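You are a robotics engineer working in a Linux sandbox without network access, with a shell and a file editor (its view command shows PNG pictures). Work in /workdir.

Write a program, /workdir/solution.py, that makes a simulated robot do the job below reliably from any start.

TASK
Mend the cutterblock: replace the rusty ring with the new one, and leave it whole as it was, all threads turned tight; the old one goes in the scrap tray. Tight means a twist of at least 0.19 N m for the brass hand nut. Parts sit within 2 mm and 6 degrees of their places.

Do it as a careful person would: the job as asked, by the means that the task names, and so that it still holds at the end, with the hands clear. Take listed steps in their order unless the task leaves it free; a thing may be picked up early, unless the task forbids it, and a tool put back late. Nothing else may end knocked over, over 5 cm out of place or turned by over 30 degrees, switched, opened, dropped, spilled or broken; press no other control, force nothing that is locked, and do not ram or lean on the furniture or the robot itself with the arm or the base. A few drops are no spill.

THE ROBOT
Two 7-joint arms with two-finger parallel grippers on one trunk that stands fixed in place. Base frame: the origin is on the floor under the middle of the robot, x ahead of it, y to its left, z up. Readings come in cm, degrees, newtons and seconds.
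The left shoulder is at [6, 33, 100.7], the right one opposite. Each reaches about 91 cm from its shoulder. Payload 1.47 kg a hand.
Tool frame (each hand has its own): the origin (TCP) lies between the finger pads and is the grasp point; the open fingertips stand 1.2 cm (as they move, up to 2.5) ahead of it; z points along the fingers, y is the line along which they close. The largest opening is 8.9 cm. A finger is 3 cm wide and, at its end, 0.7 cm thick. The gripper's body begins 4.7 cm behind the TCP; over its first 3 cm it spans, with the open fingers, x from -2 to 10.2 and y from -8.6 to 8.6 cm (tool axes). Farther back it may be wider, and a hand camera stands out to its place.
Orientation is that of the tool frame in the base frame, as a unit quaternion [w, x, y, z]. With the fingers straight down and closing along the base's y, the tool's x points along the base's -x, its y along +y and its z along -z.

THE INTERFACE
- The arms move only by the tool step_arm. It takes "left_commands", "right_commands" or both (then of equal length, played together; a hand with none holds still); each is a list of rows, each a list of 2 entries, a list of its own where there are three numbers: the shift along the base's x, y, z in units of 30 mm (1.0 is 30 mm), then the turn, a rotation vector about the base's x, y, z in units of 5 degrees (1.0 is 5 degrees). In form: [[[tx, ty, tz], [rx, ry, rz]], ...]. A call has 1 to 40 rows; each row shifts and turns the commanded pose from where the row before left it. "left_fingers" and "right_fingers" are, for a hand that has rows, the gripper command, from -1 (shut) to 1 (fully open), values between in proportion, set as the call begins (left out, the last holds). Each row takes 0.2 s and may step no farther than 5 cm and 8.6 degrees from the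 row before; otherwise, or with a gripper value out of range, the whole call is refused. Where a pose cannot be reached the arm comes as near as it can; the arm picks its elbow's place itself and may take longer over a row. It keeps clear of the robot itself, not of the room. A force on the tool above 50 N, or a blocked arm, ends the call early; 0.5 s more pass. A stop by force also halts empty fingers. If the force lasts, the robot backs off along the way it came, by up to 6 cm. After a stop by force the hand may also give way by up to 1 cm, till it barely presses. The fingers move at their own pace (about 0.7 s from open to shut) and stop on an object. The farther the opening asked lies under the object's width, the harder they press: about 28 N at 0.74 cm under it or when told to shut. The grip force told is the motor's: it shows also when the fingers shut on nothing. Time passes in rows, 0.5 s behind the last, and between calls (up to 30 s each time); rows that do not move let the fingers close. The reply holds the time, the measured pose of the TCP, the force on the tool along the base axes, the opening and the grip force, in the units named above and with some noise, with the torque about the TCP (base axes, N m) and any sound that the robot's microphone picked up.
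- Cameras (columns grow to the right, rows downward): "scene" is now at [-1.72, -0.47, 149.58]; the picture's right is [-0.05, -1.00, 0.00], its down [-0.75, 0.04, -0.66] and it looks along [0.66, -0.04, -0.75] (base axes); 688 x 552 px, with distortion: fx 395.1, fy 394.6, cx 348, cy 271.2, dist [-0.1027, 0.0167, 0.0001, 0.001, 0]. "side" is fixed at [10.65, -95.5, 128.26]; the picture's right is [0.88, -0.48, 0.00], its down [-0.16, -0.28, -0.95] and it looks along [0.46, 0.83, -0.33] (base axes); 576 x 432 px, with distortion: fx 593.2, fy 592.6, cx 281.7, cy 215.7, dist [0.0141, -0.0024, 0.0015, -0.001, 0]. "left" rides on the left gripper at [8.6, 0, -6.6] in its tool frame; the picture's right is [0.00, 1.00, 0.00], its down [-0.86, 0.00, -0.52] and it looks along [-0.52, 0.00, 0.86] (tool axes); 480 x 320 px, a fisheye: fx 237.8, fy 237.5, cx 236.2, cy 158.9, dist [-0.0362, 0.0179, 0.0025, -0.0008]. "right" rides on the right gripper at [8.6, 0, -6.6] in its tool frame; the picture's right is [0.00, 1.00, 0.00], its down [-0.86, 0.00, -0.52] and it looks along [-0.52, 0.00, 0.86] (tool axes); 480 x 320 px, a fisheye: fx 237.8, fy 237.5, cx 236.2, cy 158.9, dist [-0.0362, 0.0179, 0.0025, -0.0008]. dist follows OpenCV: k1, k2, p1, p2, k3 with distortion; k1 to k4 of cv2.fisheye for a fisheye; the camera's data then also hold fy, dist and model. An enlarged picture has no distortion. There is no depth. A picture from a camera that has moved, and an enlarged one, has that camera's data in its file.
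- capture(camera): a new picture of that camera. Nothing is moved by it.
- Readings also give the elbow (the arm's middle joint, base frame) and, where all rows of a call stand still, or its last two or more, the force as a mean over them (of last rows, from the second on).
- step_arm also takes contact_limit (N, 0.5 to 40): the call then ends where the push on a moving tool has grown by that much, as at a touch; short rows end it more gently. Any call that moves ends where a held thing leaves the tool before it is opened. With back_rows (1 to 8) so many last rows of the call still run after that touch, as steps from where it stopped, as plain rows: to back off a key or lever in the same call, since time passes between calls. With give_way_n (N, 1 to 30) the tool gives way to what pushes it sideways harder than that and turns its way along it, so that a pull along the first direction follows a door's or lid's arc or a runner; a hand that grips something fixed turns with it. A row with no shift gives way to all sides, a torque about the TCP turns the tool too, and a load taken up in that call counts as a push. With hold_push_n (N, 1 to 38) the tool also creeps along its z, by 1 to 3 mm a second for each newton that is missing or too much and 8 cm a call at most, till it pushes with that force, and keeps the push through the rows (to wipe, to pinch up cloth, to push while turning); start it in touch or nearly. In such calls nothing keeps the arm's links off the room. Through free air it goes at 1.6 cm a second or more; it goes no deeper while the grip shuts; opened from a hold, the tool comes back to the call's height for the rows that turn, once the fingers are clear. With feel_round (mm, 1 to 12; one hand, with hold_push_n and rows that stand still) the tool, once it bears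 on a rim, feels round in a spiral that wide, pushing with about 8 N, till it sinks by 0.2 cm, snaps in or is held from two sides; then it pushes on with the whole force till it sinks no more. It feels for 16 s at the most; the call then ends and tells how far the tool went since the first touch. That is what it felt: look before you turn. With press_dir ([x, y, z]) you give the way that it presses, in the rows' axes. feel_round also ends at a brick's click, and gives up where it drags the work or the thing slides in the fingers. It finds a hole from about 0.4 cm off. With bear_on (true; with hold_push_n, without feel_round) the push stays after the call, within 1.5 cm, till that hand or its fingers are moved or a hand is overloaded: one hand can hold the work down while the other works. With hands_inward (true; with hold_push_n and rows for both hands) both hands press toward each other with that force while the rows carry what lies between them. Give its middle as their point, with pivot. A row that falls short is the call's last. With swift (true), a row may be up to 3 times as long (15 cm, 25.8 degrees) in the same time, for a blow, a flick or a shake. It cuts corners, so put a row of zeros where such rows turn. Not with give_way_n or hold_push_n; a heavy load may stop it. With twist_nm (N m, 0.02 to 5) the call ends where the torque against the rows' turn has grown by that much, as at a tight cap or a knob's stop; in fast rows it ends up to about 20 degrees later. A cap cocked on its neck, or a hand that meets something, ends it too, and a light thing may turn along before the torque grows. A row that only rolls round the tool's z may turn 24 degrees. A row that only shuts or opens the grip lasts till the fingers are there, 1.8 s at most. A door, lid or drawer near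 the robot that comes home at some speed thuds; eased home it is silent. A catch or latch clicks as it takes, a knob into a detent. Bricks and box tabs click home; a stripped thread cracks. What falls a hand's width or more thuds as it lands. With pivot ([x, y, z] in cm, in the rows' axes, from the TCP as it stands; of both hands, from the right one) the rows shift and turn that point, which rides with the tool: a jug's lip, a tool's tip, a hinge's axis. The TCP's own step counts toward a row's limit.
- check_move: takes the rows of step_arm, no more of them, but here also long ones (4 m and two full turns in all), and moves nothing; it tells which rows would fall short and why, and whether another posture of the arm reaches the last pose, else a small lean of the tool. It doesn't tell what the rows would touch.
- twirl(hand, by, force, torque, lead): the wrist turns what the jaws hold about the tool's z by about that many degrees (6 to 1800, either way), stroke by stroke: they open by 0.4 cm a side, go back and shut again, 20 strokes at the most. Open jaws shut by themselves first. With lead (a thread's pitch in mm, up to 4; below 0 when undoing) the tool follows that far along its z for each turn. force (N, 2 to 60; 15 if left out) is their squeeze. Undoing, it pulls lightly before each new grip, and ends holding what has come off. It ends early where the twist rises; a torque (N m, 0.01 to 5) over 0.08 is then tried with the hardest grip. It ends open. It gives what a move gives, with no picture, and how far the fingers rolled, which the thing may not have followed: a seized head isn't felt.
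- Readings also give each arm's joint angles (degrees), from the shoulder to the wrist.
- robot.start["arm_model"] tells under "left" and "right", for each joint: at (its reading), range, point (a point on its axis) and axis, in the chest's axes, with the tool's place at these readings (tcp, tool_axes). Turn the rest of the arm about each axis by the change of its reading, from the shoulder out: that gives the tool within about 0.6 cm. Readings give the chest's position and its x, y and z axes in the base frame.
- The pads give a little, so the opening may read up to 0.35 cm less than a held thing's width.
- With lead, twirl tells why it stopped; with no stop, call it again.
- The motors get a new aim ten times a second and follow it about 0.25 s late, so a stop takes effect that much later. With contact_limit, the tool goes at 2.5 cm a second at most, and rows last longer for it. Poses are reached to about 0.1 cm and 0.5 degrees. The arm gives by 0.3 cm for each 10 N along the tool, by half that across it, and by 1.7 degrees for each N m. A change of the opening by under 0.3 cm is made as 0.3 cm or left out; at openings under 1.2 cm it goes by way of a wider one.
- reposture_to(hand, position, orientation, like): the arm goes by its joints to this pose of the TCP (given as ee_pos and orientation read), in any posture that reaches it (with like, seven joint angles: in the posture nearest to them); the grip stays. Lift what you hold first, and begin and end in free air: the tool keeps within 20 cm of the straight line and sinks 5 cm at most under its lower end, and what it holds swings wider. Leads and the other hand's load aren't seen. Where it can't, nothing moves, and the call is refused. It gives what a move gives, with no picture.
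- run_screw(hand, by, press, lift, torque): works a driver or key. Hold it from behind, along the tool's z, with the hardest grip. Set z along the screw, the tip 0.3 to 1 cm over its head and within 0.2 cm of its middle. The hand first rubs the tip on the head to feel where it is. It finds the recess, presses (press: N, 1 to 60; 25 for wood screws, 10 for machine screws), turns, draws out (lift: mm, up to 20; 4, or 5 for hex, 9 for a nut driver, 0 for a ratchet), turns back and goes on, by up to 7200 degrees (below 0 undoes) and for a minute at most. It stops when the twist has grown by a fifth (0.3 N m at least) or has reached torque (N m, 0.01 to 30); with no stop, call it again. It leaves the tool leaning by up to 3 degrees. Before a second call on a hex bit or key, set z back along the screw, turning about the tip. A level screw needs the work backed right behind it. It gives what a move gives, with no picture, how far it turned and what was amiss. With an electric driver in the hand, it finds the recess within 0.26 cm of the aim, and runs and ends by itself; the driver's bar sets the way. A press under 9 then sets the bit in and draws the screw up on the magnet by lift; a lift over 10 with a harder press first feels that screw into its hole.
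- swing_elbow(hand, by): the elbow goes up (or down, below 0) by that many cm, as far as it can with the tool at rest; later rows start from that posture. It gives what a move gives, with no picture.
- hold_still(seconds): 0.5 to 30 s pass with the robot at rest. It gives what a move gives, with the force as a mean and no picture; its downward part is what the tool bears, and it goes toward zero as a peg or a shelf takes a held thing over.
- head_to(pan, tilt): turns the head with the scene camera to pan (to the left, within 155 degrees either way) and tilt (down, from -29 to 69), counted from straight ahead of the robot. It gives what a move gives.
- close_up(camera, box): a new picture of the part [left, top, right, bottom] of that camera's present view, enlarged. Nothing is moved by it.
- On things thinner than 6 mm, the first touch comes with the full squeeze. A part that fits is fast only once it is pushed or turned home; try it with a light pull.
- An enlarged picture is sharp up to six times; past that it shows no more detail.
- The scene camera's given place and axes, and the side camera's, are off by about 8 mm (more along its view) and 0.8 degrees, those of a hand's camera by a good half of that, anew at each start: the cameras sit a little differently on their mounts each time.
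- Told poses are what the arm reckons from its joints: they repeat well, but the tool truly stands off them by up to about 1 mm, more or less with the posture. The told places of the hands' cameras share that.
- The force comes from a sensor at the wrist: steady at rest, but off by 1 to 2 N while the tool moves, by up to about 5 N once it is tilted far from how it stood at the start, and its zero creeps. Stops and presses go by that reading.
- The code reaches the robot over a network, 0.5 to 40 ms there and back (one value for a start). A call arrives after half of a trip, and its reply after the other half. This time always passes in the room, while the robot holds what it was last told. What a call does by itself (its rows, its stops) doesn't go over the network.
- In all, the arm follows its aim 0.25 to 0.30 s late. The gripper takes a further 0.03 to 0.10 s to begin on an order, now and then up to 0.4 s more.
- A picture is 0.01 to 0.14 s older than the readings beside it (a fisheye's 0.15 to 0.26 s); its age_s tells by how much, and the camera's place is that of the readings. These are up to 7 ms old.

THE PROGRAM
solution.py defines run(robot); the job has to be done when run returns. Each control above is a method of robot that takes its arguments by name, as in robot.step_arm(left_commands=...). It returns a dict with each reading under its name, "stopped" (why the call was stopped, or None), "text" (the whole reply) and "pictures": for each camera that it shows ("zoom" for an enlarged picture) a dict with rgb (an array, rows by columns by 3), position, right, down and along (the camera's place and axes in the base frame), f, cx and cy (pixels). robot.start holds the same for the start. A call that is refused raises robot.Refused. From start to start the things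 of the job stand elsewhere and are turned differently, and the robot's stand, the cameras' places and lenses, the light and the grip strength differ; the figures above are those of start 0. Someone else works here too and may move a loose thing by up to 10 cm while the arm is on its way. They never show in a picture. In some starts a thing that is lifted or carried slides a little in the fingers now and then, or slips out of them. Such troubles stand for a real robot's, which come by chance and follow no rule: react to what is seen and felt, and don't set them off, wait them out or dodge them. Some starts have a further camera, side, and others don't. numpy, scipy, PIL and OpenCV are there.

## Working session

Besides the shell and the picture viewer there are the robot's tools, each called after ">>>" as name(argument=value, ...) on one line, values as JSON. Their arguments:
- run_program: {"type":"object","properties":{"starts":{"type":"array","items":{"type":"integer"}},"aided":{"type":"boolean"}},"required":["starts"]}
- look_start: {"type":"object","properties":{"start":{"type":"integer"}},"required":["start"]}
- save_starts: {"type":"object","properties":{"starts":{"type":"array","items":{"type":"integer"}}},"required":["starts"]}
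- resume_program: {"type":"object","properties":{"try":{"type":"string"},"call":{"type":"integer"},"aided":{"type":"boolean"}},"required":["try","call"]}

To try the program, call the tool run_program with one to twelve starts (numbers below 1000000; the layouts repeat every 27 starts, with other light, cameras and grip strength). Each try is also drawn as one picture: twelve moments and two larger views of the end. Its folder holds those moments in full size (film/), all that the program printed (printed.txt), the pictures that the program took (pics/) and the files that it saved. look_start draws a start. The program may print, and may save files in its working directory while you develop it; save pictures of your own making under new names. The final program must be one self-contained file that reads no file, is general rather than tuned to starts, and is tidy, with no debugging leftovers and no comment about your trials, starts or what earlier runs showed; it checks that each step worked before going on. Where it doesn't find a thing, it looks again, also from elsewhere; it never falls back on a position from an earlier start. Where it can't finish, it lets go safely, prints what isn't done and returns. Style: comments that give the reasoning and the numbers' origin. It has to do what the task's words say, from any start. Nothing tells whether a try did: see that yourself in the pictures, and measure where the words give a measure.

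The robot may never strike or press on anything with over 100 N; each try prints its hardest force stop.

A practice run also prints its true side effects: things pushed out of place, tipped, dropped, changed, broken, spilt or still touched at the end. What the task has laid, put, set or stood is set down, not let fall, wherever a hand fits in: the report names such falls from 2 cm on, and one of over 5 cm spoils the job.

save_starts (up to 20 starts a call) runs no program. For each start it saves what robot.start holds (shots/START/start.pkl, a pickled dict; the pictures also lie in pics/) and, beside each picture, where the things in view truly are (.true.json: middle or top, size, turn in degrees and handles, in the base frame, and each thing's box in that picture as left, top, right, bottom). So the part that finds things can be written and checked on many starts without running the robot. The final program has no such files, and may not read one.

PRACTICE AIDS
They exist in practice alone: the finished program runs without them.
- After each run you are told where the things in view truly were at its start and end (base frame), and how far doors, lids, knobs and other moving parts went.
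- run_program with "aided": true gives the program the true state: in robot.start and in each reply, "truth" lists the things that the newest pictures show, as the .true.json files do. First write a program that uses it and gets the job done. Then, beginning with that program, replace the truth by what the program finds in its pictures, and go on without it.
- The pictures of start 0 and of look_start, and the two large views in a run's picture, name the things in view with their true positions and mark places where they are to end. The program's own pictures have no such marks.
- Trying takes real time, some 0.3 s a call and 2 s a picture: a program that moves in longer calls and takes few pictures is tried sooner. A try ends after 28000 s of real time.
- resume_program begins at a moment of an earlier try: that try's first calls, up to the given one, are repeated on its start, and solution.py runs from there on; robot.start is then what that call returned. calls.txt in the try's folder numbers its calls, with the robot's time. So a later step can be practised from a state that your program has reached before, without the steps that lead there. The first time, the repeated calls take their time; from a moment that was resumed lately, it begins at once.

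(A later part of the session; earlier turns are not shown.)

```bash
cd /workdir && cat src/a_geometry.py src/b_parts.py src/c_vision.py
```

```text
from functools import partial
from itertools import islice

import cv2
import numpy as np
from scipy import ndimage
from scipy.optimize import least_squares
from scipy.spatial.transform import Rotation

OUT, SIDE, UP = np.eye(3)


# ---------------------------------------------------------------- geometry

def unit(v):
    v = np.asarray(v, float)
    return v / (np.linalg.norm(v, axis=-1, keepdims=True) + 1e-12)


def from_rotvec(degrees):
    return cv2.Rodrigues(np.radians(np.asarray(degrees, float)))[0]


def rotvec(matrix):
    return np.degrees(cv2.Rodrigues(matrix)[0].ravel())


def turn(axis, degrees):
    return from_rotvec(unit(axis) * degrees)


def heading(degrees):
    a = np.radians(degrees)
    return np.stack([np.cos(a), np.sin(a), np.zeros_like(a)], -1)


def bearing_of(v):
    return float(np.degrees(np.arctan2(v[1], v[0])))


def wrap(degrees, period=360.0):
    return (degrees + period / 2) % period - period / 2


def angle_between(a, b):
    return float(np.degrees(np.arccos(np.clip(unit(a) @ unit(b), -1, 1))))


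def swing(a, b):
    """The least rotation that takes direction a to b, as a rotation vector in degrees."""
    return unit(np.cross(a, b)) * angle_between(a, b)


def flat(v):
    return np.array([v[0], v[1], 0.0])


def at_height(v, z):
    v = np.asarray(v, float)
    return np.concatenate([v[..., :2], np.full(v.shape[:-1] + (1,), z)], -1)


def apart(a, b):
    """Distance seen from above."""
    return np.hypot(a[..., 0] - b[..., 0], a[..., 1] - b[..., 1])


def lattice(*axes):
    return np.stack(np.meshgrid(*axes, indexing="ij"), -1).reshape(-1, len(axes))


def span(reach, step):
    n = int(round(reach / step))
    return np.arange(-n, n + 1) * step


class Pose:
    """A place p and the axes R (as columns) of a part or of the tool."""

    def __init__(self, p, R=None):
        self.p = np.array(p, float)
        self.R = np.eye(3) if R is None else np.array(R, float)

    def __matmul__(self, other):
        return Pose(self.p + self.R @ other.p, self.R @ other.R)

    def inverse(self):
        return Pose(-self.R.T @ self.p, self.R.T)

    def apply(self, points):
        return np.asarray(points) @ self.R.T + self.p

    def shifted(self, by):
        return Pose(self.p + by, self.R)

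    def raised(self, by):
        return Pose(self.p + UP * by, self.R)

    def spun(self, degrees):
        """Turned about its own z."""
        return Pose(self.p, self.R @ turn(UP, degrees))

    def flipped(self):
        return Pose(self.p, self.R @ turn(OUT, 180))

    def aligned(self, axis):
        """Tilted the least way till its z lies along the axis."""
        return Pose(self.p, from_rotvec(swing(self.axis, axis)) @ self.R)

    def angle_to(self, other):
        return float(np.linalg.norm(rotvec(other.R @ self.R.T)))

    @property
    def axis(self):
        return self.R[:, 2]

    @property
    def yaw(self):
        return bearing_of(self.R[:, 0])

    @property
    def tilt(self):
        return angle_between(self.axis, UP)


def level(p, yaw=0.0):
    return Pose(p, turn(UP, yaw))


# ---------------------------------------------------------------- the parts
# Sizes (cm, degrees) were measured on enlarged pictures and with the jaws.

DOG_HEIGHT = 0.4        # two dogs on each ring engage a slot under the next part
DOG_PLAY = 0.5          # degrees that the stack can be twisted either way for each cm of its height
SLOT_ANGLE = -20.0      # a ring's slot against its own dogs: this makes the spiral
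NUT_TOP = 15.0          # heights over the bench: the tight nut's top,
SPINDLE_TOP = 14.4      # the spindle's tip,
SPINDLE_SHOULDER = 13.0     # the end of its thread
PLATE_TOP = 1.2         # and the stand's square plate
PLATE_HALF = 6.5
PITCH = 0.2             # a right-hand thread,
THREAD = 1.1            # on which the nut travels this far
TRAY_HALF = np.array([6.5, 5.5])
TRAY_TOP, TRAY_FLOOR, TRAY_WALL = 2.5, 0.4, 0.3
BORE = 1.03             # radius, in the rings and the collar
SLOT_HALF = 0.33        # half the slot's width


class Edges:
    """The edges that a camera can see on a thing, as points in the thing's own frame.

    Each row holds a point, its tangent, the normals of the two faces that meet there,
    its weight, and whether it shows only when both faces are seen (else one will do).
    """

    def __init__(self):
        self.rows = np.zeros((0, 14))

    def add(self, points, tangents, first, second, weight, both=False):
        n = len(points)
        columns = [np.broadcast_to(c, (n, 3)) for c in (points, unit(tangents), first, second)]
        self.rows = np.vstack([self.rows, np.hstack(columns + [np.full((n, 2), (weight, both))])])

    def arc(self, radius, z, start=0.0, end=360.0, centre=(0, 0, 0), rim=False, weight=1.0, gap=0.16):
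        """An arc on the face at z; a rim also shows from the side."""
        n = max(2, int(np.radians(end - start) * radius / gap))
        a = start + (np.arange(n) + 0.5) / n * (end - start)
        face = UP * np.sign(z)
        self.add(np.add(centre, heading(a) * radius + UP * z), heading(a + 90), face,
                 heading(a) if rim else face, weight)

    def line(self, a, b, angle, first, second=None, weight=1.0, both=False):
        """A straight edge from a to b, the whole turned by angle about z."""
        R = turn(UP, angle)
        a, b = R @ a, R @ b
        n = max(2, int(np.linalg.norm(b - a) / 0.14))
        s = ((np.arange(n) + 0.5) / n)[:, None]
        self.add(a + s * (b - a), b - a, R @ first, R @ (first if second is None else second), weight, both)


class Disc(Edges):
    """A disc with a bore. The origin is in the middle of its body, z points to its top face."""

    def __init__(self, radius, height, period, circles, foot=0.0, crest=0.0):
        super().__init__()
        self.radius, self.half = radius, height / 2
        self.period = period                # the turn after which it looks the same; 0 if round
        self.below = self.half + foot       # from the origin to its lowest point
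        self.above = self.half + crest      # and to its highest
        self.best_hold = (0, 360, 0)        # see awkward
        self.marks = self                   # the edges that tell its turn
        self.rough = Edges()                # the round edges alone: they fit at any turn
        for z in (self.half, -self.half):
            self.rough.arc(radius - 0.02, z, rim=True, gap=0.48)
            for r in circles:
                self.rough.arc(r, z if z > 0 else -self.below, weight=2.0, gap=0.48)

    def awkward(self, yaw):
        """A cost for taking it with the hand's camera at that angle from its x axis."""
        angle, period, cost = self.best_hold
        return cost * abs(wrap(yaw - angle, period)) / (period / 2)


def ring_shape():
    s = Disc(2.9, 1.4, 180, [BORE], crest=DOG_HEIGHT)
    h = s.half
    for z in (h, -h):
        s.arc(BORE, z)
    for a in range(0, 360, 90):
        # Round the rim: a square cutter, its chip gullet, then plain rim, into which the slot opens.
        cutter, w, back, front = a + 24.5, 0.62, 2.62, 2.83
        for z in (h, -h):
            s.arc(s.radius, z, a + 55, a + 102 if z > 0 or a % 180 == 0 else a + 62, rim=True)
            s.arc(0.4, z, a + 151, a + 301, heading(a + 46) * 2.92)
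            s.line([back, -w, z], [back, w, z], cutter, UP * np.sign(z))
            s.line([front, -w, w * np.sign(z)], [front, w, w * np.sign(z)], cutter, OUT)
        for y in (-w, w):
            s.line([front, y, -w], [front, y, w], cutter, OUT)
    for a in (0, 180):
        near, far, w, top = 1.3, 2.3, 0.29, s.above        # a dog
        for x, n in ((near, -OUT), (far, OUT)):
            for z in (top, h):
                s.line([x, -w, z], [x, w, z], a, n, UP, both=True)
        for y, n in ((-w, -SIDE), (w, SIDE)):
            s.line([near, y, top], [far, y, top], a, UP)
            s.line([near, y, h], [far, y, h], a, n, UP, both=True)
        w, roof = SLOT_HALF, DOG_HEIGHT - h
        mouth = np.sqrt(s.radius ** 2 - w * w)
        s.line([mouth, -w, roof], [mouth, w, roof], a + SLOT_ANGLE, OUT)
        for y in (-w, w):
            s.line([mouth, y, -h], [mouth, y, roof], a + SLOT_ANGLE, OUT)
            s.line([BORE, y, -h], [mouth, y, -h], a + SLOT_ANGLE, -UP)
    s.best_hold = (-10, 90, 4)          # the jaws on plain rim, off the cutters
    return s


def collar_shape():
    s = Disc(2.5, 1.2, 180, [BORE])
    for z in (s.half, -s.half):
        s.arc(s.radius, z, rim=True)
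        s.arc(BORE, z)
    # Only the slot tells its turn, and on the black steel that shows plainly only from below.
    s.marks = Edges()
    for a, y in lattice([0, 180], [-SLOT_HALF, SLOT_HALF]):
        s.marks.line([BORE, y, -s.half], [s.radius - 0.05, y, -s.half], a, -UP, weight=2.0)
    s.rows = np.vstack([s.rows, s.marks.rows])
    return s


def bearing_shape():
    seal = [1.455, 1.99]                # the radii of its red seal
    s = Disc(2.33, 1.4, 0, seal)
    for z in (s.half, -s.half):
        s.arc(s.radius, z, rim=True, weight=0.3)    # rounded and mirror-bright: vague edges
        s.arc(1.07, z, weight=0.3)
        for r in seal:
            s.arc(r, z)
    return s


def nut_shape():
    bore = 0.835
    s = Disc(2.1, 1.2, 30, [bore], foot=0.5)
    s.arc(bore, s.half, weight=2.0)
    s.arc(bore, -s.below, weight=2.0)
    for a in range(0, 360, 30):         # twelve flutes
        for z in (s.half, -s.half):
            s.arc(s.radius, z, a + 8, a + 22, rim=True)
            s.arc(0.435, z, a + 140, a + 220, heading(a) * 2.39)
    return s


def box_shape(half, top):
    """The straight edges of a box with rounded corners; the origin is under its middle."""
    s = Edges()
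    for a in range(0, 360, 90):
        x, y = half if a % 180 == 0 else half[::-1]
        s.line([x, 1 - y, top], [x, y - 1, top], a, UP, OUT)
        s.line([x, 1 - y, 0], [x, y - 1, 0], a, OUT)
    s.rows = s.rows[::3]
    return s


RING, COLLAR, BEARING, NUT = ring_shape(), collar_shape(), bearing_shape(), nut_shape()
PLATE, TRAY = box_shape([PLATE_HALF] * 2, PLATE_TOP), box_shape(TRAY_HALF, TRAY_TOP)

# ---------------------------------------------------------------- pictures

BENCH, GREY, BRASS, RUST, RED, GLARE = range(6)


class View:
    """A picture together with its camera's pose (x right, y down, z along the view)."""

    def __init__(self, picture, correction=None):
        self.data = picture
        self.rgb = picture["rgb"]
        axes = np.column_stack([picture["right"], picture["down"], picture["along"]])
        self.told = Pose(picture["position"], Rotation.from_matrix(axes).as_matrix())
        self.correct(correction)
        self.focal = np.array([picture["f"], picture.get("fy", picture["f"])])
        self.centre = np.array([picture["cx"], picture["cy"]])
        # Logarithms make contrast independent of exposure and colour cast;
        # the 12 keeps the grain of black parts from counting as edges.
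        self.log = np.log(self.rgb.astype(np.float32) + 12)
        self.slopes = {}
        self.bench_tone = np.zeros(3)
        self.free = np.pad(np.ones(np.array(self.rgb.shape[:2]) - 6, np.uint8), 3)     # the pixels that count

    def correct(self, correction):
        self.camera = self.told if correction is None else self.told @ correction

    def project(self, points):
        q = (np.asarray(points, float) - self.camera.p) @ self.camera.R
        xy, z, k = q[..., :2], q[..., 2:], self.data.get("dist")
        if self.data.get("model") == "fisheye":
            r = np.linalg.norm(xy, axis=-1, keepdims=True) + 1e-9
            t = np.arctan2(r, z)
            s = t * t
            xy = xy / r * t * (1 + s * (k[0] + s * (k[1] + s * (k[2] + s * k[3]))))
        else:
            xy = xy / np.maximum(z, 1e-3)
            if k is not None:
                s = np.minimum((xy * xy).sum(-1, keepdims=True), 2.0)
                tangential = np.array([k[3], k[2]])
                xy = (xy * (1 + s * (k[0] + s * (k[1] + s * k[4])) + 2 * (xy @ tangential)[..., None])
                      + s * tangential)
        return xy * self.focal + self.centre

    def leave_out(self, points):
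        """Leaves out the part of the picture that these points span, with 8 pixels to spare."""
        hull = cv2.convexHull(self.project(points).astype(np.int32))
        cv2.fillConvexPoly(self.free, hull, 0)
        cv2.polylines(self.free, [hull], True, 0, 16)

    def contains(self, uv):
        pixel = np.clip(uv, 0, np.array(self.free.shape[::-1]) - 1).astype(int)
        return self.free[pixel[..., 1], pixel[..., 0]] > 0

    def shows(self, points):
        """Which points are in the picture, short of a fisheye's dark corners and of the fingers."""
        return self.contains(self.project(points)) & (unit(points - self.camera.p) @ self.camera.axis > 0.55)

    def pixels_per_cm(self, point):
        return self.focal[0] / np.linalg.norm(point - self.camera.p)

    @staticmethod
    def sample(image, uv):
        shape, flat_uv = uv.shape[:-1], uv.reshape(-1, 2).astype(np.float32)
        n = len(flat_uv)
        grid = np.pad(flat_uv, ((0, -n % 1024), (0, 0))).reshape(-1, 1024, 2)   # remap wants a 2-D map
        out = cv2.remap(image, grid, None, cv2.INTER_LINEAR, borderMode=cv2.BORDER_REPLICATE)
        return out.reshape(grid.shape[0] * 1024, -1)[:n].reshape(shape + image.shape[2:])

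    def tones(self, blur):
        """Per pixel: brightness, redness and blueness, all as logarithms."""
        r, g, b = cv2.split(cv2.GaussianBlur(self.log, (0, 0), blur))
        return cv2.merge([(r + 2 * g + b) / 4, r - g, b - g])

    def tones_at(self, points):
        return self.sample(self.tones(1.0), self.project(points))

    def learn_bench(self, points):
        """Takes the bench's tone from points of which most lie on it."""
        self.bench_tone = np.median(self.tones_at(points[self.shows(points)]), 0)

    def colours(self, points):
        """Names the colour at each point, judged against the green bench in the same light."""
        bright, red, blue = np.moveaxis(self.tones_at(points) - self.bench_tone, -1, 0)
        # Shadows and the stand's plate are darker and greener, but never redder.
        bench = (np.hypot(np.maximum(red, 0), blue) < 0.06) & (bright > -0.7) & (bright < 0.45)
        # Grey is 0.06 redder and 0.10 bluer than the bench. Seen from grey, the
        # tray and the bearing's seal lie at 8 degrees, rust at 30 and brass at 69.
        red, blue = red - 0.06, blue - 0.10
        hue = np.degrees(np.arctan2(-blue, red))
        grey = (np.hypot(red, blue) < 0.13) | (hue < -30) | (hue > 95)
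        glare = self.sample(self.rgb, self.project(points)).min(-1) > 215     # bare metal mirrors the lamps
        return np.select([bench, glare, grey, hue > 50, hue > 17], [BENCH, GLARE, GREY, BRASS, RUST], RED)

    def slope(self, blur):
        """The structure tensor (xx, xy, yy), scaled so that a step of 1 in tone gives 1."""
        blur = round(2 * blur) / 2
        if blur not in self.slopes:
            tones = self.tones(blur) * np.float32([1, 2, 1.5])   # hue steps are small but telling
            scale = np.sqrt(2 * np.pi * (blur * blur + 1)) / 8
            gx, gy = (cv2.Sobel(tones, cv2.CV_32F, i, 1 - i, scale=scale) for i in (1, 0))
            self.slopes[blur] = cv2.merge([(gx * gx).sum(2), (gx * gy).sum(2), (gy * gy).sum(2)])
        return self.slopes[blur]

    def edge_strength(self, uv, normal, blur):
        """How strongly the tone steps across the given normals, less its change along the edge."""
        t = self.sample(self.slope(blur), uv)
        nx, ny = normal[..., 0], normal[..., 1]
        across = np.maximum(t[..., 0] * nx * nx + 2 * t[..., 1] * nx * ny + t[..., 2] * ny * ny, 0)
        along = np.maximum(t[..., 0] + t[..., 2] - across, 0)
        return np.maximum(np.sqrt(across) - 1.5 * np.sqrt(along), 0)


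def hidden_by(blockers, eye, points):
    """Which points lie behind one of the blockers, each (pose, radius, lowest z, highest z)."""
    hidden = np.zeros(points.shape[:-1], bool)
    for pose, radius, low, high in blockers:
        a, b = pose.inverse().apply(eye), pose.inverse().apply(points)
        d = b - a
        dz = np.where(np.abs(d[..., 2]) < 1e-6, 1e-6, d[..., 2])
        t0, t1 = (low - a[2]) / dz, (high - a[2]) / dz
        t0, t1 = np.maximum(np.minimum(t0, t1), 0), np.minimum(np.maximum(t0, t1), 0.995)
        t = np.clip(-(d[..., :2] @ a[:2]) / ((d[..., :2] ** 2).sum(-1) + 1e-9), t0, t1)
        hidden |= (t0 < t1) & (np.linalg.norm(a[:2] + t[..., None] * d[..., :2], axis=-1) < radius)
    return hidden


def outline(view, shape, places, axes, blockers=(), stride=1):
    """For many poses of a shape: its edge points' pixels, normals and weights (0 if unseen)."""
    rows = shape.rows[::stride]
    points, tangents, first, second = (rows[:, i:i + 3] @ axes.transpose(0, 2, 1) for i in (0, 3, 6, 9))
    points = points + places[:, None]
    sight = unit(view.camera.p - points)
    first, second = (first * sight).sum(-1), (second * sight).sum(-1)
    facing = np.where(rows[:, 13] > 0, np.minimum(first, second), np.maximum(first, second))
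    uv = view.project(points)
    along = unit(view.project(points + 0.02 * tangents) - uv)
    seen = view.contains(uv) & ~hidden_by(blockers, view.camera.p, points)
    weight = rows[:, 12] * seen * np.clip((facing - 0.05) / 0.15, 0, 1)
    return uv, np.stack([-along[..., 1], along[..., 0]], -1), weight


def tally(view, shape, places, axes, blur_cm, blockers=(), stride=1):
    """For many poses: the weight of the shape's edges that the picture shows, and of all that it should."""
    hit, total = np.zeros(len(places)), np.zeros(len(places))
    blur = np.clip(blur_cm * view.pixels_per_cm(places[0]), 1, 8)
    for i in range(0, len(places), 1500):
        part = slice(i, i + 1500)
        uv, normal, weight = outline(view, shape, places[part], axes[part], blockers, stride)
        s = view.edge_strength(uv, normal, blur) ** 2
        hit[part] = (weight * s / (s + 0.07 ** 2)).sum(1)    # a step of 7 % counts half
        total[part] = weight.sum(1)
    return hit, total


def match(view, shape, places, axes, blur_cm, blockers=(), stride=1):
    """For many poses: the share (0 to 1) of the shape's visible edges that the picture shows."""
    hit, total = tally(view, shape, places, axes, blur_cm, blockers, stride)
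    # A pose that shows only a few edges must not win on those few.
    return hit / np.maximum(total, 0.22 * shape.rows[::stride, 12].sum())


def score(view, shape, pose, blockers=()):
    return float(match(view, shape, pose.p[None], pose.R[None], 0.02, blockers)[0])


def evidence(view, shape, places, axes, blur_cm, blockers=()):
    """Edges found less edges missed. Unlike a share, it prefers the pose that explains more."""
    hit, total = tally(view, shape, places, axes, blur_cm, blockers)
    return hit - 0.5 * total


def trace(view, shape, pose, reach_cm, blockers=()):
    """Looks for the true edge beside each model point; gives points, pixels, normals, weights."""
    uv, normal, weight = (a[0] for a in outline(view, shape, pose.p[None], pose.R[None], blockers))
    keep = weight > 0
    uv, normal, weight, points = uv[keep], normal[keep], weight[keep], shape.rows[keep, :3]
    if not keep.any():
        return points, uv, normal, weight
    scale = view.pixels_per_cm(pose.p)
    reach = max(2.5, reach_cm * scale)
    steps = np.linspace(-reach, reach, 25)
    s = view.edge_strength(uv[:, None] + steps[:, None] * normal[:, None], normal[:, None],
                           np.clip(0.02 * scale, 1, 3))
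    # Of several edges the nearer is likelier, unless it is much fainter.
    peak = (s[:, 1:-1] >= s[:, :-2]) & (s[:, 1:-1] >= s[:, 2:])
    merit = peak * s[:, 1:-1] / (s[:, 1:-1] + 0.1) * np.exp(-(steps[1:-1] / reach) ** 2)
    k, i = merit.argmax(1) + 1, np.arange(len(s))
    a, b, c = s[i, k - 1], s[i, k], s[i, k + 1]
    shift = steps[k] + (steps[1] - steps[0]) * np.clip((c - a) / (2 * (2 * b - a - c) + 1e-9), -1, 1)
    weight = weight * (merit.max(1) > 0) * b * b / (b * b + 0.07 ** 2)
    return points, uv + shift[:, None] * normal, normal, weight


def misfit(view, pose, traced):
    """Weighted distances (cm) of the model's edges from the traced ones."""
    points, uv, normal, weight = traced
    gap = ((view.project(pose.apply(points)) - uv) * normal).sum(1) / view.pixels_per_cm(pose.p)
    return gap, weight


def nudged(pose, x):
    """The pose shifted by x[:3] cm and turned by x[3:] degrees, both in its own axes."""
    return pose @ Pose(x[:3], from_rotvec(x[3:]))


def refine(view, shape, pose, doubt, blockers=(), reaches=(0.2, 0.12, 0.07, 0.05)):
    """Pulls a roughly right pose onto the edges.

    doubt holds the uncertainty of each of the part's six freedoms (cm and
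    degrees, in its own axes); a 0 keeps that freedom fixed.
    """
    free = np.flatnonzero(np.array(doubt) > 0)
    doubt = np.array(doubt, float)[free]
    for reach in reaches:
        traced = trace(view, shape, pose, reach, blockers)
        for _ in range(3):
            gap, weight = misfit(view, pose, traced)
            weight = weight / (1 + (gap / (reach / 3)) ** 2) ** 2
            J = np.column_stack([(misfit(view, nudged(pose, np.eye(6)[k] * 0.01), traced)[0] - gap) / 0.01
                                 for k in free])
            # An edge point is good to about 0.5 mm, given that neighbours err alike.
            x = np.zeros(6)
            x[free] = np.linalg.solve(J.T @ (J * weight[:, None]) + np.diag((0.05 / doubt) ** 2),
                                      -J.T @ (gap * weight))
            pose = nudged(pose, x)
    return pose
```

```bash
cd /workdir && cat src/d_finding.py src/e_bench.py src/f_arm.py
```

```text
# What is in doubt about a pose: x, y, z (cm), the two tilts and the turn (degrees).
ON_A_PLANE = (1, 1, 0, 0, 0, 5)
LEVEL = (1, 1, 1, 0, 0, 5)
ANYHOW = (1, 1, 1, 10, 10, 5)


def best_apart(places, merits, count, apart):
    """Indices of the best few places that lie well apart from each other."""
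    merits, chosen = np.array(merits, float), []
    while len(chosen) < count and np.isfinite(merits).any():
        chosen.append(int(merits.argmax()))
        merits[np.linalg.norm(places - places[chosen[-1]], axis=1) < apart] = -np.inf
    return chosen


def best_spin(view, shape, pose, blockers):
    """Tries every turn about the part's own axis, in steps that move its rim by under 1.5 mm.

    Where no mark is in sight, all turns tie and the given one stays.
    """
    axes = np.array([pose.spun(a).R for a in np.arange(0, shape.period or 1, 3.0)])
    merits = evidence(view, shape.marks, np.tile(pose.p, (len(axes), 1)), axes, 0.05, blockers)
    return Pose(pose.p, axes[merits.argmax()])


def around(view, point, reach, heights=(0,)):
    """Places to try near a point.

    Other heights lie along the line of sight: they change the size of an
    outline, not its place in the picture.
    """
    step = np.clip(reach / 10, 0.14, 0.3)
    sight = point - view.camera.p
    sideways = lattice(span(reach, step), span(reach, step), [0])
    return np.vstack([point + sideways + sight * h / sight[2] for h in heights]), step


def fit(view, shape, places, step, axes, doubt, blockers=(), either_face=False):
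    """The best pose of a disc among the places (step apart) and axes, refined, and its score.

    Only the round edges count at first, so that the turn needn't be known.
    """
    places, axes = np.repeat(places, len(axes), 0), np.tile(axes, (len(places), 1, 1))
    merits = match(view, shape.rough, places, axes, 0.55 * step, blockers)
    found = []
    # Tilting a part by a radian counts like shifting it by 2 cm.
    for i in best_apart(np.hstack([places, 2 * axes[:, :, 2]]), merits, 3, 0.6):
        # Seen nearly along its axis, a disc that is free to tilt may settle on
        # the wrong rim, so it is also tried with its tilt held.
        for free in {doubt, doubt[:3] + (0, 0) + doubt[5:]}:
            rough = refine(view, shape.rough, Pose(places[i], axes[i]), free[:5] + (0,), blockers, (2 * step, step))
            for pose in (rough, rough.flipped())[:1 + either_face]:
                found.append(refine(view, shape, best_spin(view, shape, pose, blockers), free, blockers))
    pose = max(found, key=lambda pose: evidence(view, shape, pose.p[None], pose.R[None], 0.02, blockers))
    # With the turn known, all edges can tell whether it has settled on a neighbouring rim.
    near = pose.p + lattice(span(0.4, 0.08), span(0.4, 0.08), [0])
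    merits = evidence(view, shape, near, np.tile(pose.R, (len(near), 1, 1)), 0.04, blockers)
    pose = refine(view, shape, Pose(near[merits.argmax()], pose.R), doubt, blockers, (0.07, 0.05))
    return pose, score(view, shape, pose, blockers)


def fit_box(view, shape, centre, reach, blockers=()):
    """The pose of a box that stands on the bench near the centre, and its score."""
    places = centre + lattice(span(reach, 0.4), span(reach, 0.4), [0])
    axes = np.array([turn(UP, a) for a in range(0, 180, 4)])
    places, axes = np.repeat(places, len(axes), 0), np.tile(axes, (len(places), 1, 1))
    i = match(view, shape, places, axes, 0.25, blockers, stride=2).argmax()
    pose = refine(view, shape, Pose(places[i], axes[i]), ON_A_PLANE, blockers, (0.5, 0.3, 0.2))
    return pose, score(view, shape, pose, blockers)


def calibrate(sightings, height=None):
    """The hand camera's true place on its mount, from the nut seen from several sides.

    Each sighting is a view and the nut's pose as it appears in it. The mount
    is right when all of them agree on one nut. No view of a tool that points
    down tells the camera's height from the nut's; a felt height settles that.
    """
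    yaw = sightings[0][1].yaw
    middle = np.mean([pose.p for _, pose in sightings], 0)
    traces = [trace(view, NUT, pose.spun(wrap(yaw - pose.yaw) - wrap(yaw - pose.yaw, NUT.period)), 0.07)
              for view, pose in sightings]

    def unpack(x):
        return Pose(x[:3], from_rotvec(x[3:6])), level(middle + x[6:9], yaw + x[9])

    def residuals(x):
        mount, nut = unpack(x)
        out = [x[:3] / 0.6, x[3:6] / 0.5]       # how far the mount is said to be off: cm, degrees
        if height is not None:
            out.append([(nut.p[2] - height) / 0.01])
        for (view, _), traced in zip(sightings, traces):
            view.correct(mount)
            gap, weight = misfit(view, nut, traced)
            out.append(gap * np.sqrt(weight) / 0.1)
        return np.concatenate(out)

    return unpack(least_squares(residuals, np.zeros(10)).x)


# ---------------------------------------------------------------- the bench

CELL = 0.5              # a map of all that the working arm can reach, and a little more
XS, YS = np.arange(30, 115, CELL), np.arange(-50, 80, CELL)
CELLS = lattice(XS, YS, [0]).reshape(len(XS), len(YS), 3)


def cells(cm):
    return int(round(cm / CELL))


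def cell_of(points):
    index = np.rint((points[..., :2] - CELLS[0, 0, :2]) / CELL).astype(int)
    return np.clip(index[..., 0], 0, len(XS) - 1), np.clip(index[..., 1], 0, len(YS) - 1)


def peaks(values, least):
    """The cells at which a map has its highest local maxima, best first."""
    top = (values == ndimage.maximum_filter(values, cells(4))) & (values > least)
    return CELLS[top][best_apart(CELLS[top], values[top], 12, 3)]


def wider_than(mask, cm):
    """The pieces of a mask in which a disc of that diameter fits."""
    core = ndimage.distance_transform_edt(mask) > cells(cm / 2)
    return ndimage.distance_transform_edt(~core) <= cells(cm / 2 + 1) if core.any() else core


class Part:
    """One piece of the cutterblock. Its pose is None while it is held or not found."""

    def __init__(self, name, shape, colours, pose=None):
        self.name, self.shape, self.colours, self.pose = name, shape, colours, pose
        self.last_seen = None

    @property
    def solid(self):
        return self.pose, self.shape.radius, -self.shape.below, self.shape.above

    def height_when_resting(self, axis):
        """How high the origin is over a flat support, with the part's z along the axis."""
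        s, upright = self.shape, axis[2]
        rim = s.radius * np.sqrt(max(0.0, 1 - upright ** 2)) + s.half * abs(upright)
        return max(rim, s.below * upright, -s.above * upright)

    def shares(self, view, pose):
        """How much of the face that the view shows has each colour.

        At 1.7 cm from the axis lies the bearing's seal, and plain metal on the others.
        """
        face = np.sign(pose.axis @ (view.camera.p - pose.p)) * self.shape.half
        found = view.colours(pose.apply(heading(np.arange(0, 360, 10.0)) * 1.7 + UP * face))
        return np.bincount(found, minlength=6) / len(found)

    def has_its_colour(self, view, pose):
        return self.shares(view, pose)[list(self.colours)].sum() > 0.4


class Bench:
    """What is known of the bench and of the things on it."""

    def __init__(self):
        self.z = 74.0           # a usual bench; its true height follows from touching the nut
        self.stand = None       # the spindle's foot, at bench height, turned like its plate
        self.base = None        # the uppermost part on the spindle that is not being worked on
        self.tray = None
        self.parts = []         # the parts that are not beneath the base
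        self.bare = np.zeros(CELLS.shape[:2], bool)
        self.to_tall = np.full(CELLS.shape[:2], np.inf)     # how far each cell is from what may be tall

    def column(self):
        """The stack up to the base part, and the spindle, as things that hide others."""
        top = self.base.pose.p[2] + self.base.shape.half - self.z
        return [(self.stand, RING.radius, 0, top), (self.stand, 0.95, 0, SPINDLE_TOP)]

    def spindle(self):
        return [(self.stand, 0.9, 0, SPINDLE_SHOULDER), (self.stand, 0.65, 0, SPINDLE_TOP)]

    def lying(self, without=None):
        return [part for part in self.parts if part.pose is not None and part is not without]

    def note(self, view):
        """Brings the map up to date from a wide view."""
        points = at_height(CELLS, self.z)
        solids = self.column() + [part.solid for part in self.lying()]
        widened = [(pose, radius + 0.8, low, high + 0.8) for pose, radius, low, high in solids]
        seen = view.shows(points) & ~hidden_by(widened, view.camera.p, points)
        bare = ndimage.median_filter(view.colours(points) == BENCH, 3)
        self.bare = np.where(seen, bare, self.bare)
        # Whatever covers 16 cm of bench across and is none of the job's things
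        # may be tall: the leaflet on its easel, other kit, or a corner never seen.
        covered = ~self.bare & np.maximum.accumulate(self.top_mask(), 0)
        if self.tray is not None:
            covered &= self.outside_tray(points) > 1
        tall = covered & wider_than(covered, 16)
        self.to_tall = ndimage.distance_transform_edt(~tall) * CELL if tall.any() else np.full(tall.shape, np.inf)

    def top_mask(self):
        """The bare cells that hang together: green specks on the leaflet or the floor are left out."""
        labels, _ = ndimage.label(ndimage.binary_opening(self.bare, iterations=cells(1)))
        sizes = np.bincount(labels.ravel())
        return (labels > 0) & (sizes[labels] > cells(12) ** 2)

    def outside_tray(self, points):
        """How far the points are outside the tray's outer wall; below 0 inside."""
        return (np.abs(self.tray.inverse().apply(points)[..., :2]) - TRAY_HALF).max(-1)

    def height_under(self, points, margin, without=None):
        """The top of whatever stands under each point, with all things widened by the margin."""
        things = [(self.to_tall[cell_of(points)], self.z + 35)]
        if self.stand is not None:
            off_plate = np.abs(self.stand.inverse().apply(points)[:, :2]).max(1) - PLATE_HALF
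            things += [(off_plate, self.z + PLATE_TOP)]
            things += [(apart(points, self.stand.p) - radius, self.z + top) for _, radius, _, top in self.column()]
        things += [(apart(points, part.pose.p) - part.shape.radius,
                    part.pose.p[2] + part.height_when_resting(-part.pose.axis)) for part in self.lying(without)]
        if self.tray is not None:
            outside = self.outside_tray(points)
            things += [(outside, self.z + TRAY_FLOOR), (np.abs(outside + TRAY_WALL) - TRAY_WALL, self.z + TRAY_TOP)]
        return np.max([np.where(distance < margin, top, self.z) for distance, top in things], 0)

    def room(self):
        """For each cell, how far it is to the nearest thing or to the bench's edge."""
        room = ndimage.distance_transform_edt(self.top_mask()) * CELL
        room = np.minimum(room, apart(CELLS, self.stand.p) - PLATE_HALF * 1.42)
        for part in self.lying():
            room = np.minimum(room, apart(CELLS, part.pose.p) - part.shape.radius)
        return room if self.tray is None else np.minimum(room, self.outside_tray(CELLS))

    def likely_stands(self, view):
        """Places with a brass disc on a grey column on a green plate, all full size, best first."""
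        points = at_height(CELLS, self.z)

        def share(offsets, kind):
            return (view.colours(points[:, :, None] + offsets) == kind).mean(-1)

        circle = heading(np.arange(0, 360, 45.0))
        across = unit(np.cross(view.camera.axis, UP))
        nut = np.vstack([circle * 1.6 + UP * NUT_TOP, circle * 1.6 + UP * (NUT_TOP - 1)])
        beside_nut = lattice([-3.5, 3.5], [NUT_TOP - 1, NUT_TOP]) @ [across, UP]
        column = lattice([-2, 0, 2], [3, 5, 7, 9]) @ [across, UP]
        beside_column = lattice([-4.5, 4.5], [-2, 1, 4]) @ [across, UP]
        merit = ((share(nut, BRASS) - share(beside_nut, BRASS)) * view.shows(points)
                 * np.maximum(share(column, GREY) + share(beside_column, BENCH) - 1, 0))
        return at_height(peaks(ndimage.gaussian_filter(merit, 1), 0.15), self.z)

    def likely_trays(self, view):
        """The middles of red patches of about the tray's size."""
        points = at_height(CELLS, self.z + TRAY_TOP / 2)
        red = np.isin(view.colours(points), [RED]) & view.shows(points)
        return at_height(peaks(ndimage.gaussian_filter(red.astype(float), cells(4.5)), 0.3), self.z)

    def likely_parts(self, view):
        """The middles of patches of a part's size that are neither bench nor tray nor the stack."""
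        points = at_height(CELLS, self.z + 1.2)
        widened = [(pose, radius + 0.3, low, high + 0.3) for pose, radius, low, high in self.column()]
        found = view.colours(points)
        odd = (found != BENCH) & view.shows(points) & ~hidden_by(widened, view.camera.p, points)
        if self.tray is not None:
            odd &= (found != RED) | (self.outside_tray(points) > 2)
        large = wider_than(odd, 8)
        # A flat part gives 0.55 or more here, one on its edge about 0.35, the corner of a large thing less.
        merit = (ndimage.gaussian_filter((odd & ~large) * 1.0, cells(1.5))
                 - ndimage.gaussian_filter(large * 1.0, cells(3)))
        on_bench = ndimage.distance_transform_edt(~self.top_mask()) * CELL < 8
        return at_height(peaks(merit * on_bench, 0.25), self.z + 1.2)

# ---------------------------------------------------------------- the arm

DOWN = np.diag([-1.0, 1.0, -1.0])       # fingers straight down, closing along y
FULLY_OPEN = 8.9
# The winding is the wrist's roll, counted from where the hand camera is nearest
# to the shoulder. The last joint's ends lie near 0 and 360, give or take 30 with the elbow.
WINDINGS = (40.0, 320.0)


class Trouble(Exception):
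    """A step didn't work, but may after a fresh look."""


class Stuck(Exception):
    """There is no way on."""


def tips_ahead(opening):
    """How far the fingertips stand ahead of the TCP: they swing forward as they close."""
    return float(np.interp(opening, [0, 2, 4, 4.6, 5.4, 6.5, 7.5, 8.9],
                           [2.45, 2.54, 2.42, 2.36, 2.26, 2.02, 1.76, 1.23]))


def hand_points(opening, tips):
    """Points all over the hand, in its tool frame; close together on the fingers."""
    width = np.linspace(-1.5, 1.5, 7)
    # A finger's thickness grows from its tip back to the knuckle.
    finger = [(tips, 0.7), (tips - 0.6, 0.75), (tips - 1.2, 0.8), (tips - 2, 0.9), (-2, 1.1),
              (-3.5, 1.4), (-5, 1.9), (-8.5, 4.6)]
    points = [lattice(width, [side * opening / 2, side * (opening / 2 + thick)], [z])
              for z, thick in finger for side in (-1, 1)]
    body = np.linspace(-5.2, 5.2, 7)
    points += [lattice([-2.2, 0, 2.2], body, [-4.7]), lattice([-3.8, 3.8], body, [-9, -12, -15]),
               lattice([-5.5], [-2.5, 0, 2.5], [-8, -13]),
               lattice([5, 7, 9, 10.8], [-2, 0, 2], [-5.5, -11])]       # the camera and its bracket
    return np.vstack(points)


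class Arm:
    """One arm. Every move starts from the measured pose, so no errors add up."""

    def __init__(self, robot, side):
        self.robot, self.side = robot, side
        start = robot.start
        first_joint = start["arm_model"][side]["point"][0]
        self.shoulder = start["chest position"] + np.dot(first_joint, start["chest axes"])
        self.read(start)

    def read(self, reply):
        w, x, y, z = reply[self.side + "_orientation"]
        self.pose = Pose(reply[self.side + "_ee_pos"], Rotation.from_quat([x, y, z, w]).as_matrix())
        self.force = np.array(reply[self.side + "_ft_force"])
        self.torque = np.array(reply[self.side + "_wrist_torque"])
        self.width = reply[self.side + "_gripper_width"]
        self.stopped = reply["stopped"]
        self.winding = self.stance(self.pose)[6]

    def azimuth(self, point):
        return bearing_of(point - self.shoulder)

    def stance(self, pose):
        """A pose as place, lean (rotation vector) and winding: going straight in these spares the wrist."""
        lean = swing(-UP, pose.axis)
        yaw = bearing_of(from_rotvec(-lean) @ -pose.R[:, 0])
        return np.r_[pose.p, lean, (yaw - self.azimuth(pose.p)) % 360]

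    def posed(self, p, winding, lean=(0, 0, 0)):
        return Pose(p, from_rotvec(lean) @ turn(UP, self.azimuth(p) + winding) @ DOWN)

    def wrist(self, pose):
        """The wrist's centre: by the arm model 24.7 cm behind the TCP and 7.6 toward the shoulder."""
        inward = flat(self.shoulder - pose.p)
        return pose.p - 24.7 * pose.axis + 7.6 * unit(inward - (inward @ pose.axis) * pose.axis)

    def reaches(self, pose, spare=0.5):
        """The stretched arm has its wrist 64.3 cm from the shoulder."""
        return np.linalg.norm(self.wrist(pose) - self.shoulder) < 64.3 - spare

    def underside(self, pose):
        """Points under the wrist and the forearm (6 cm in radius), the arm taken as stretched."""
        wrist = self.wrist(pose)
        spine = [pose.p - 20 * pose.axis] + [wrist + unit(self.shoulder - wrist) * d for d in (0, 7, 14)]
        bowl = np.vstack([heading(np.arange(0, 360, 60.0)) * 5 - UP * 3.5, -UP * 6])
        return (np.array(spine)[:, None] + bowl).reshape(-1, 3)

    def between(self, start, end, step=3.5, degrees=8.0):
        """Poses from start (left out) to end, at most step and degrees apart."""
        a, b = self.stance(start), self.stance(end)
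        count = max(1, int(np.ceil(np.linalg.norm(end.p - start.p) / step)))
        while True:
            stances = np.linspace(a, b, count + 1)
            poses = [self.posed(s[:3], s[6], s[3:6]) for s in stances]
            widest = max(p.angle_to(q) for p, q in zip(poses, poses[1:]))
            if widest <= degrees and abs(b[6] - a[6]) / count < 90:
                return poses[1:]
            count = max(count + 1, int(np.ceil(count * widest / degrees)))

    @staticmethod
    def rows(poses):
        return [[list((b.p - a.p) / 3), list(rotvec(b.R @ a.R.T) / 5)] for a, b in zip(poses, poses[1:])]

    def play(self, poses, opening=None, **options):
        """Runs the tool through the poses, one in each row; False if something stopped it."""
        rows = self.rows([self.pose] + poses)
        if opening is not None:
            options[self.side + "_fingers"] = float(np.clip(2 * opening / FULLY_OPEN - 1, -1, 1))
        for i in range(0, len(rows), 40):
            self.read(self.robot.step_arm(**{self.side + "_commands": rows[i:i + 40]}, **options))
            if self.stopped:
                return False
        return True

    def could_play(self, poses):
        """Asks the robot whether it can follow these poses; they may lie far apart."""
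        rows = self.rows([self.pose] + poses)
        return "would fall short" not in " ".join(self.robot.check_move(**{self.side + "_commands": rows}))

    def go(self, *corners, opening=None, step=3.5):
        """A move through free air; a still row at each corner keeps the arm from cutting it."""
        poses = [self.pose]
        for corner in corners:
            poses += self.between(poses[-1], corner, step) + [corner]
        if not self.play(poses[1:], opening):
            raise Trouble("a move was stopped: " + self.stopped)
        if np.linalg.norm(self.pose.p - corners[-1].p) > 0.8 or self.pose.angle_to(corners[-1]) > 3:
            raise Trouble("the arm fell short")

    def feel(self, end, step=0.12, limit=5.0):
        """Moves till the tool meets something; True if it did. Short rows make a gentle touch."""
        return not self.play(self.between(self.pose, end, step), contact_limit=limit)

    def roll(self, degrees, rate=24.0, rise=0.0, **options):
        """Rolls a tool that points down, anticlockwise from above; False if something stopped it."""
        count = int(np.ceil(abs(degrees) / rate))
        shares = np.arange(1, count + 1) / count
        return self.play([self.pose.spun(-degrees * s).raised(rise * s) for s in shares], **options)

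    def grip(self, opening):
        self.play([self.pose], opening)

    def rest(self):
        self.read(self.robot.hold_still(seconds=0.5))


class Eye:
    """The camera on the working hand."""

    def __init__(self, robot, arm):
        self.robot, self.arm = robot, arm
        self.lens = View(robot.start["pictures"][arm.side])
        self.on_tool = arm.pose.inverse() @ self.lens.told
        self.mount = Pose(np.zeros(3))      # how its true place differs from the told one
        self.bench_tone = np.zeros(3)

    def camera(self, tool):
        return tool @ self.on_tool @ self.mount

    def aim(self):
        """Lets the arm come to rest: a picture is up to 0.26 s older than its readings."""
        self.arm.rest()
        self.lens.camera = self.camera(self.arm.pose)

    def wide(self, bench, hand):
        """The whole picture, less the hand's points; it also brings the bench's map up to date."""
        self.aim()
        view = View(self.robot.capture(camera=self.arm.side)["pictures"][self.arm.side], self.mount)
        palm = lattice([4], [-9, 9], [-3.5, -5.5])      # it fills the picture's lower edge
        view.leave_out(self.arm.pose.apply(np.vstack([hand[hand[:, 2] > -4], palm])))
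        view.learn_bench(at_height(CELLS, bench.z)[bench.top_mask()])
        self.bench_tone = view.bench_tone
        bench.note(view)
        return view

    def close(self, points, margin):
        """An enlarged picture of the points with margin cm round them."""
        self.aim()
        height, width = self.lens.rgb.shape[:2]
        uv = self.lens.project(np.reshape(points, (-1, 1, 3)) + margin * np.vstack([np.eye(3), -np.eye(3)]))
        low, high = uv.min((0, 1)), uv.max((0, 1))
        half = np.clip((high - low).max() / 2, width / 12, height / 2)     # sharp up to six times
        middle = np.clip((low + high) / 2, half, [width - half, height - half])
        box = [float(v) for v in (*(middle - half), *(middle + half))]
        view = View(self.robot.close_up(camera=self.arm.side, box=box)["pictures"]["zoom"], self.mount)
        view.bench_tone = self.bench_tone
        return view
```

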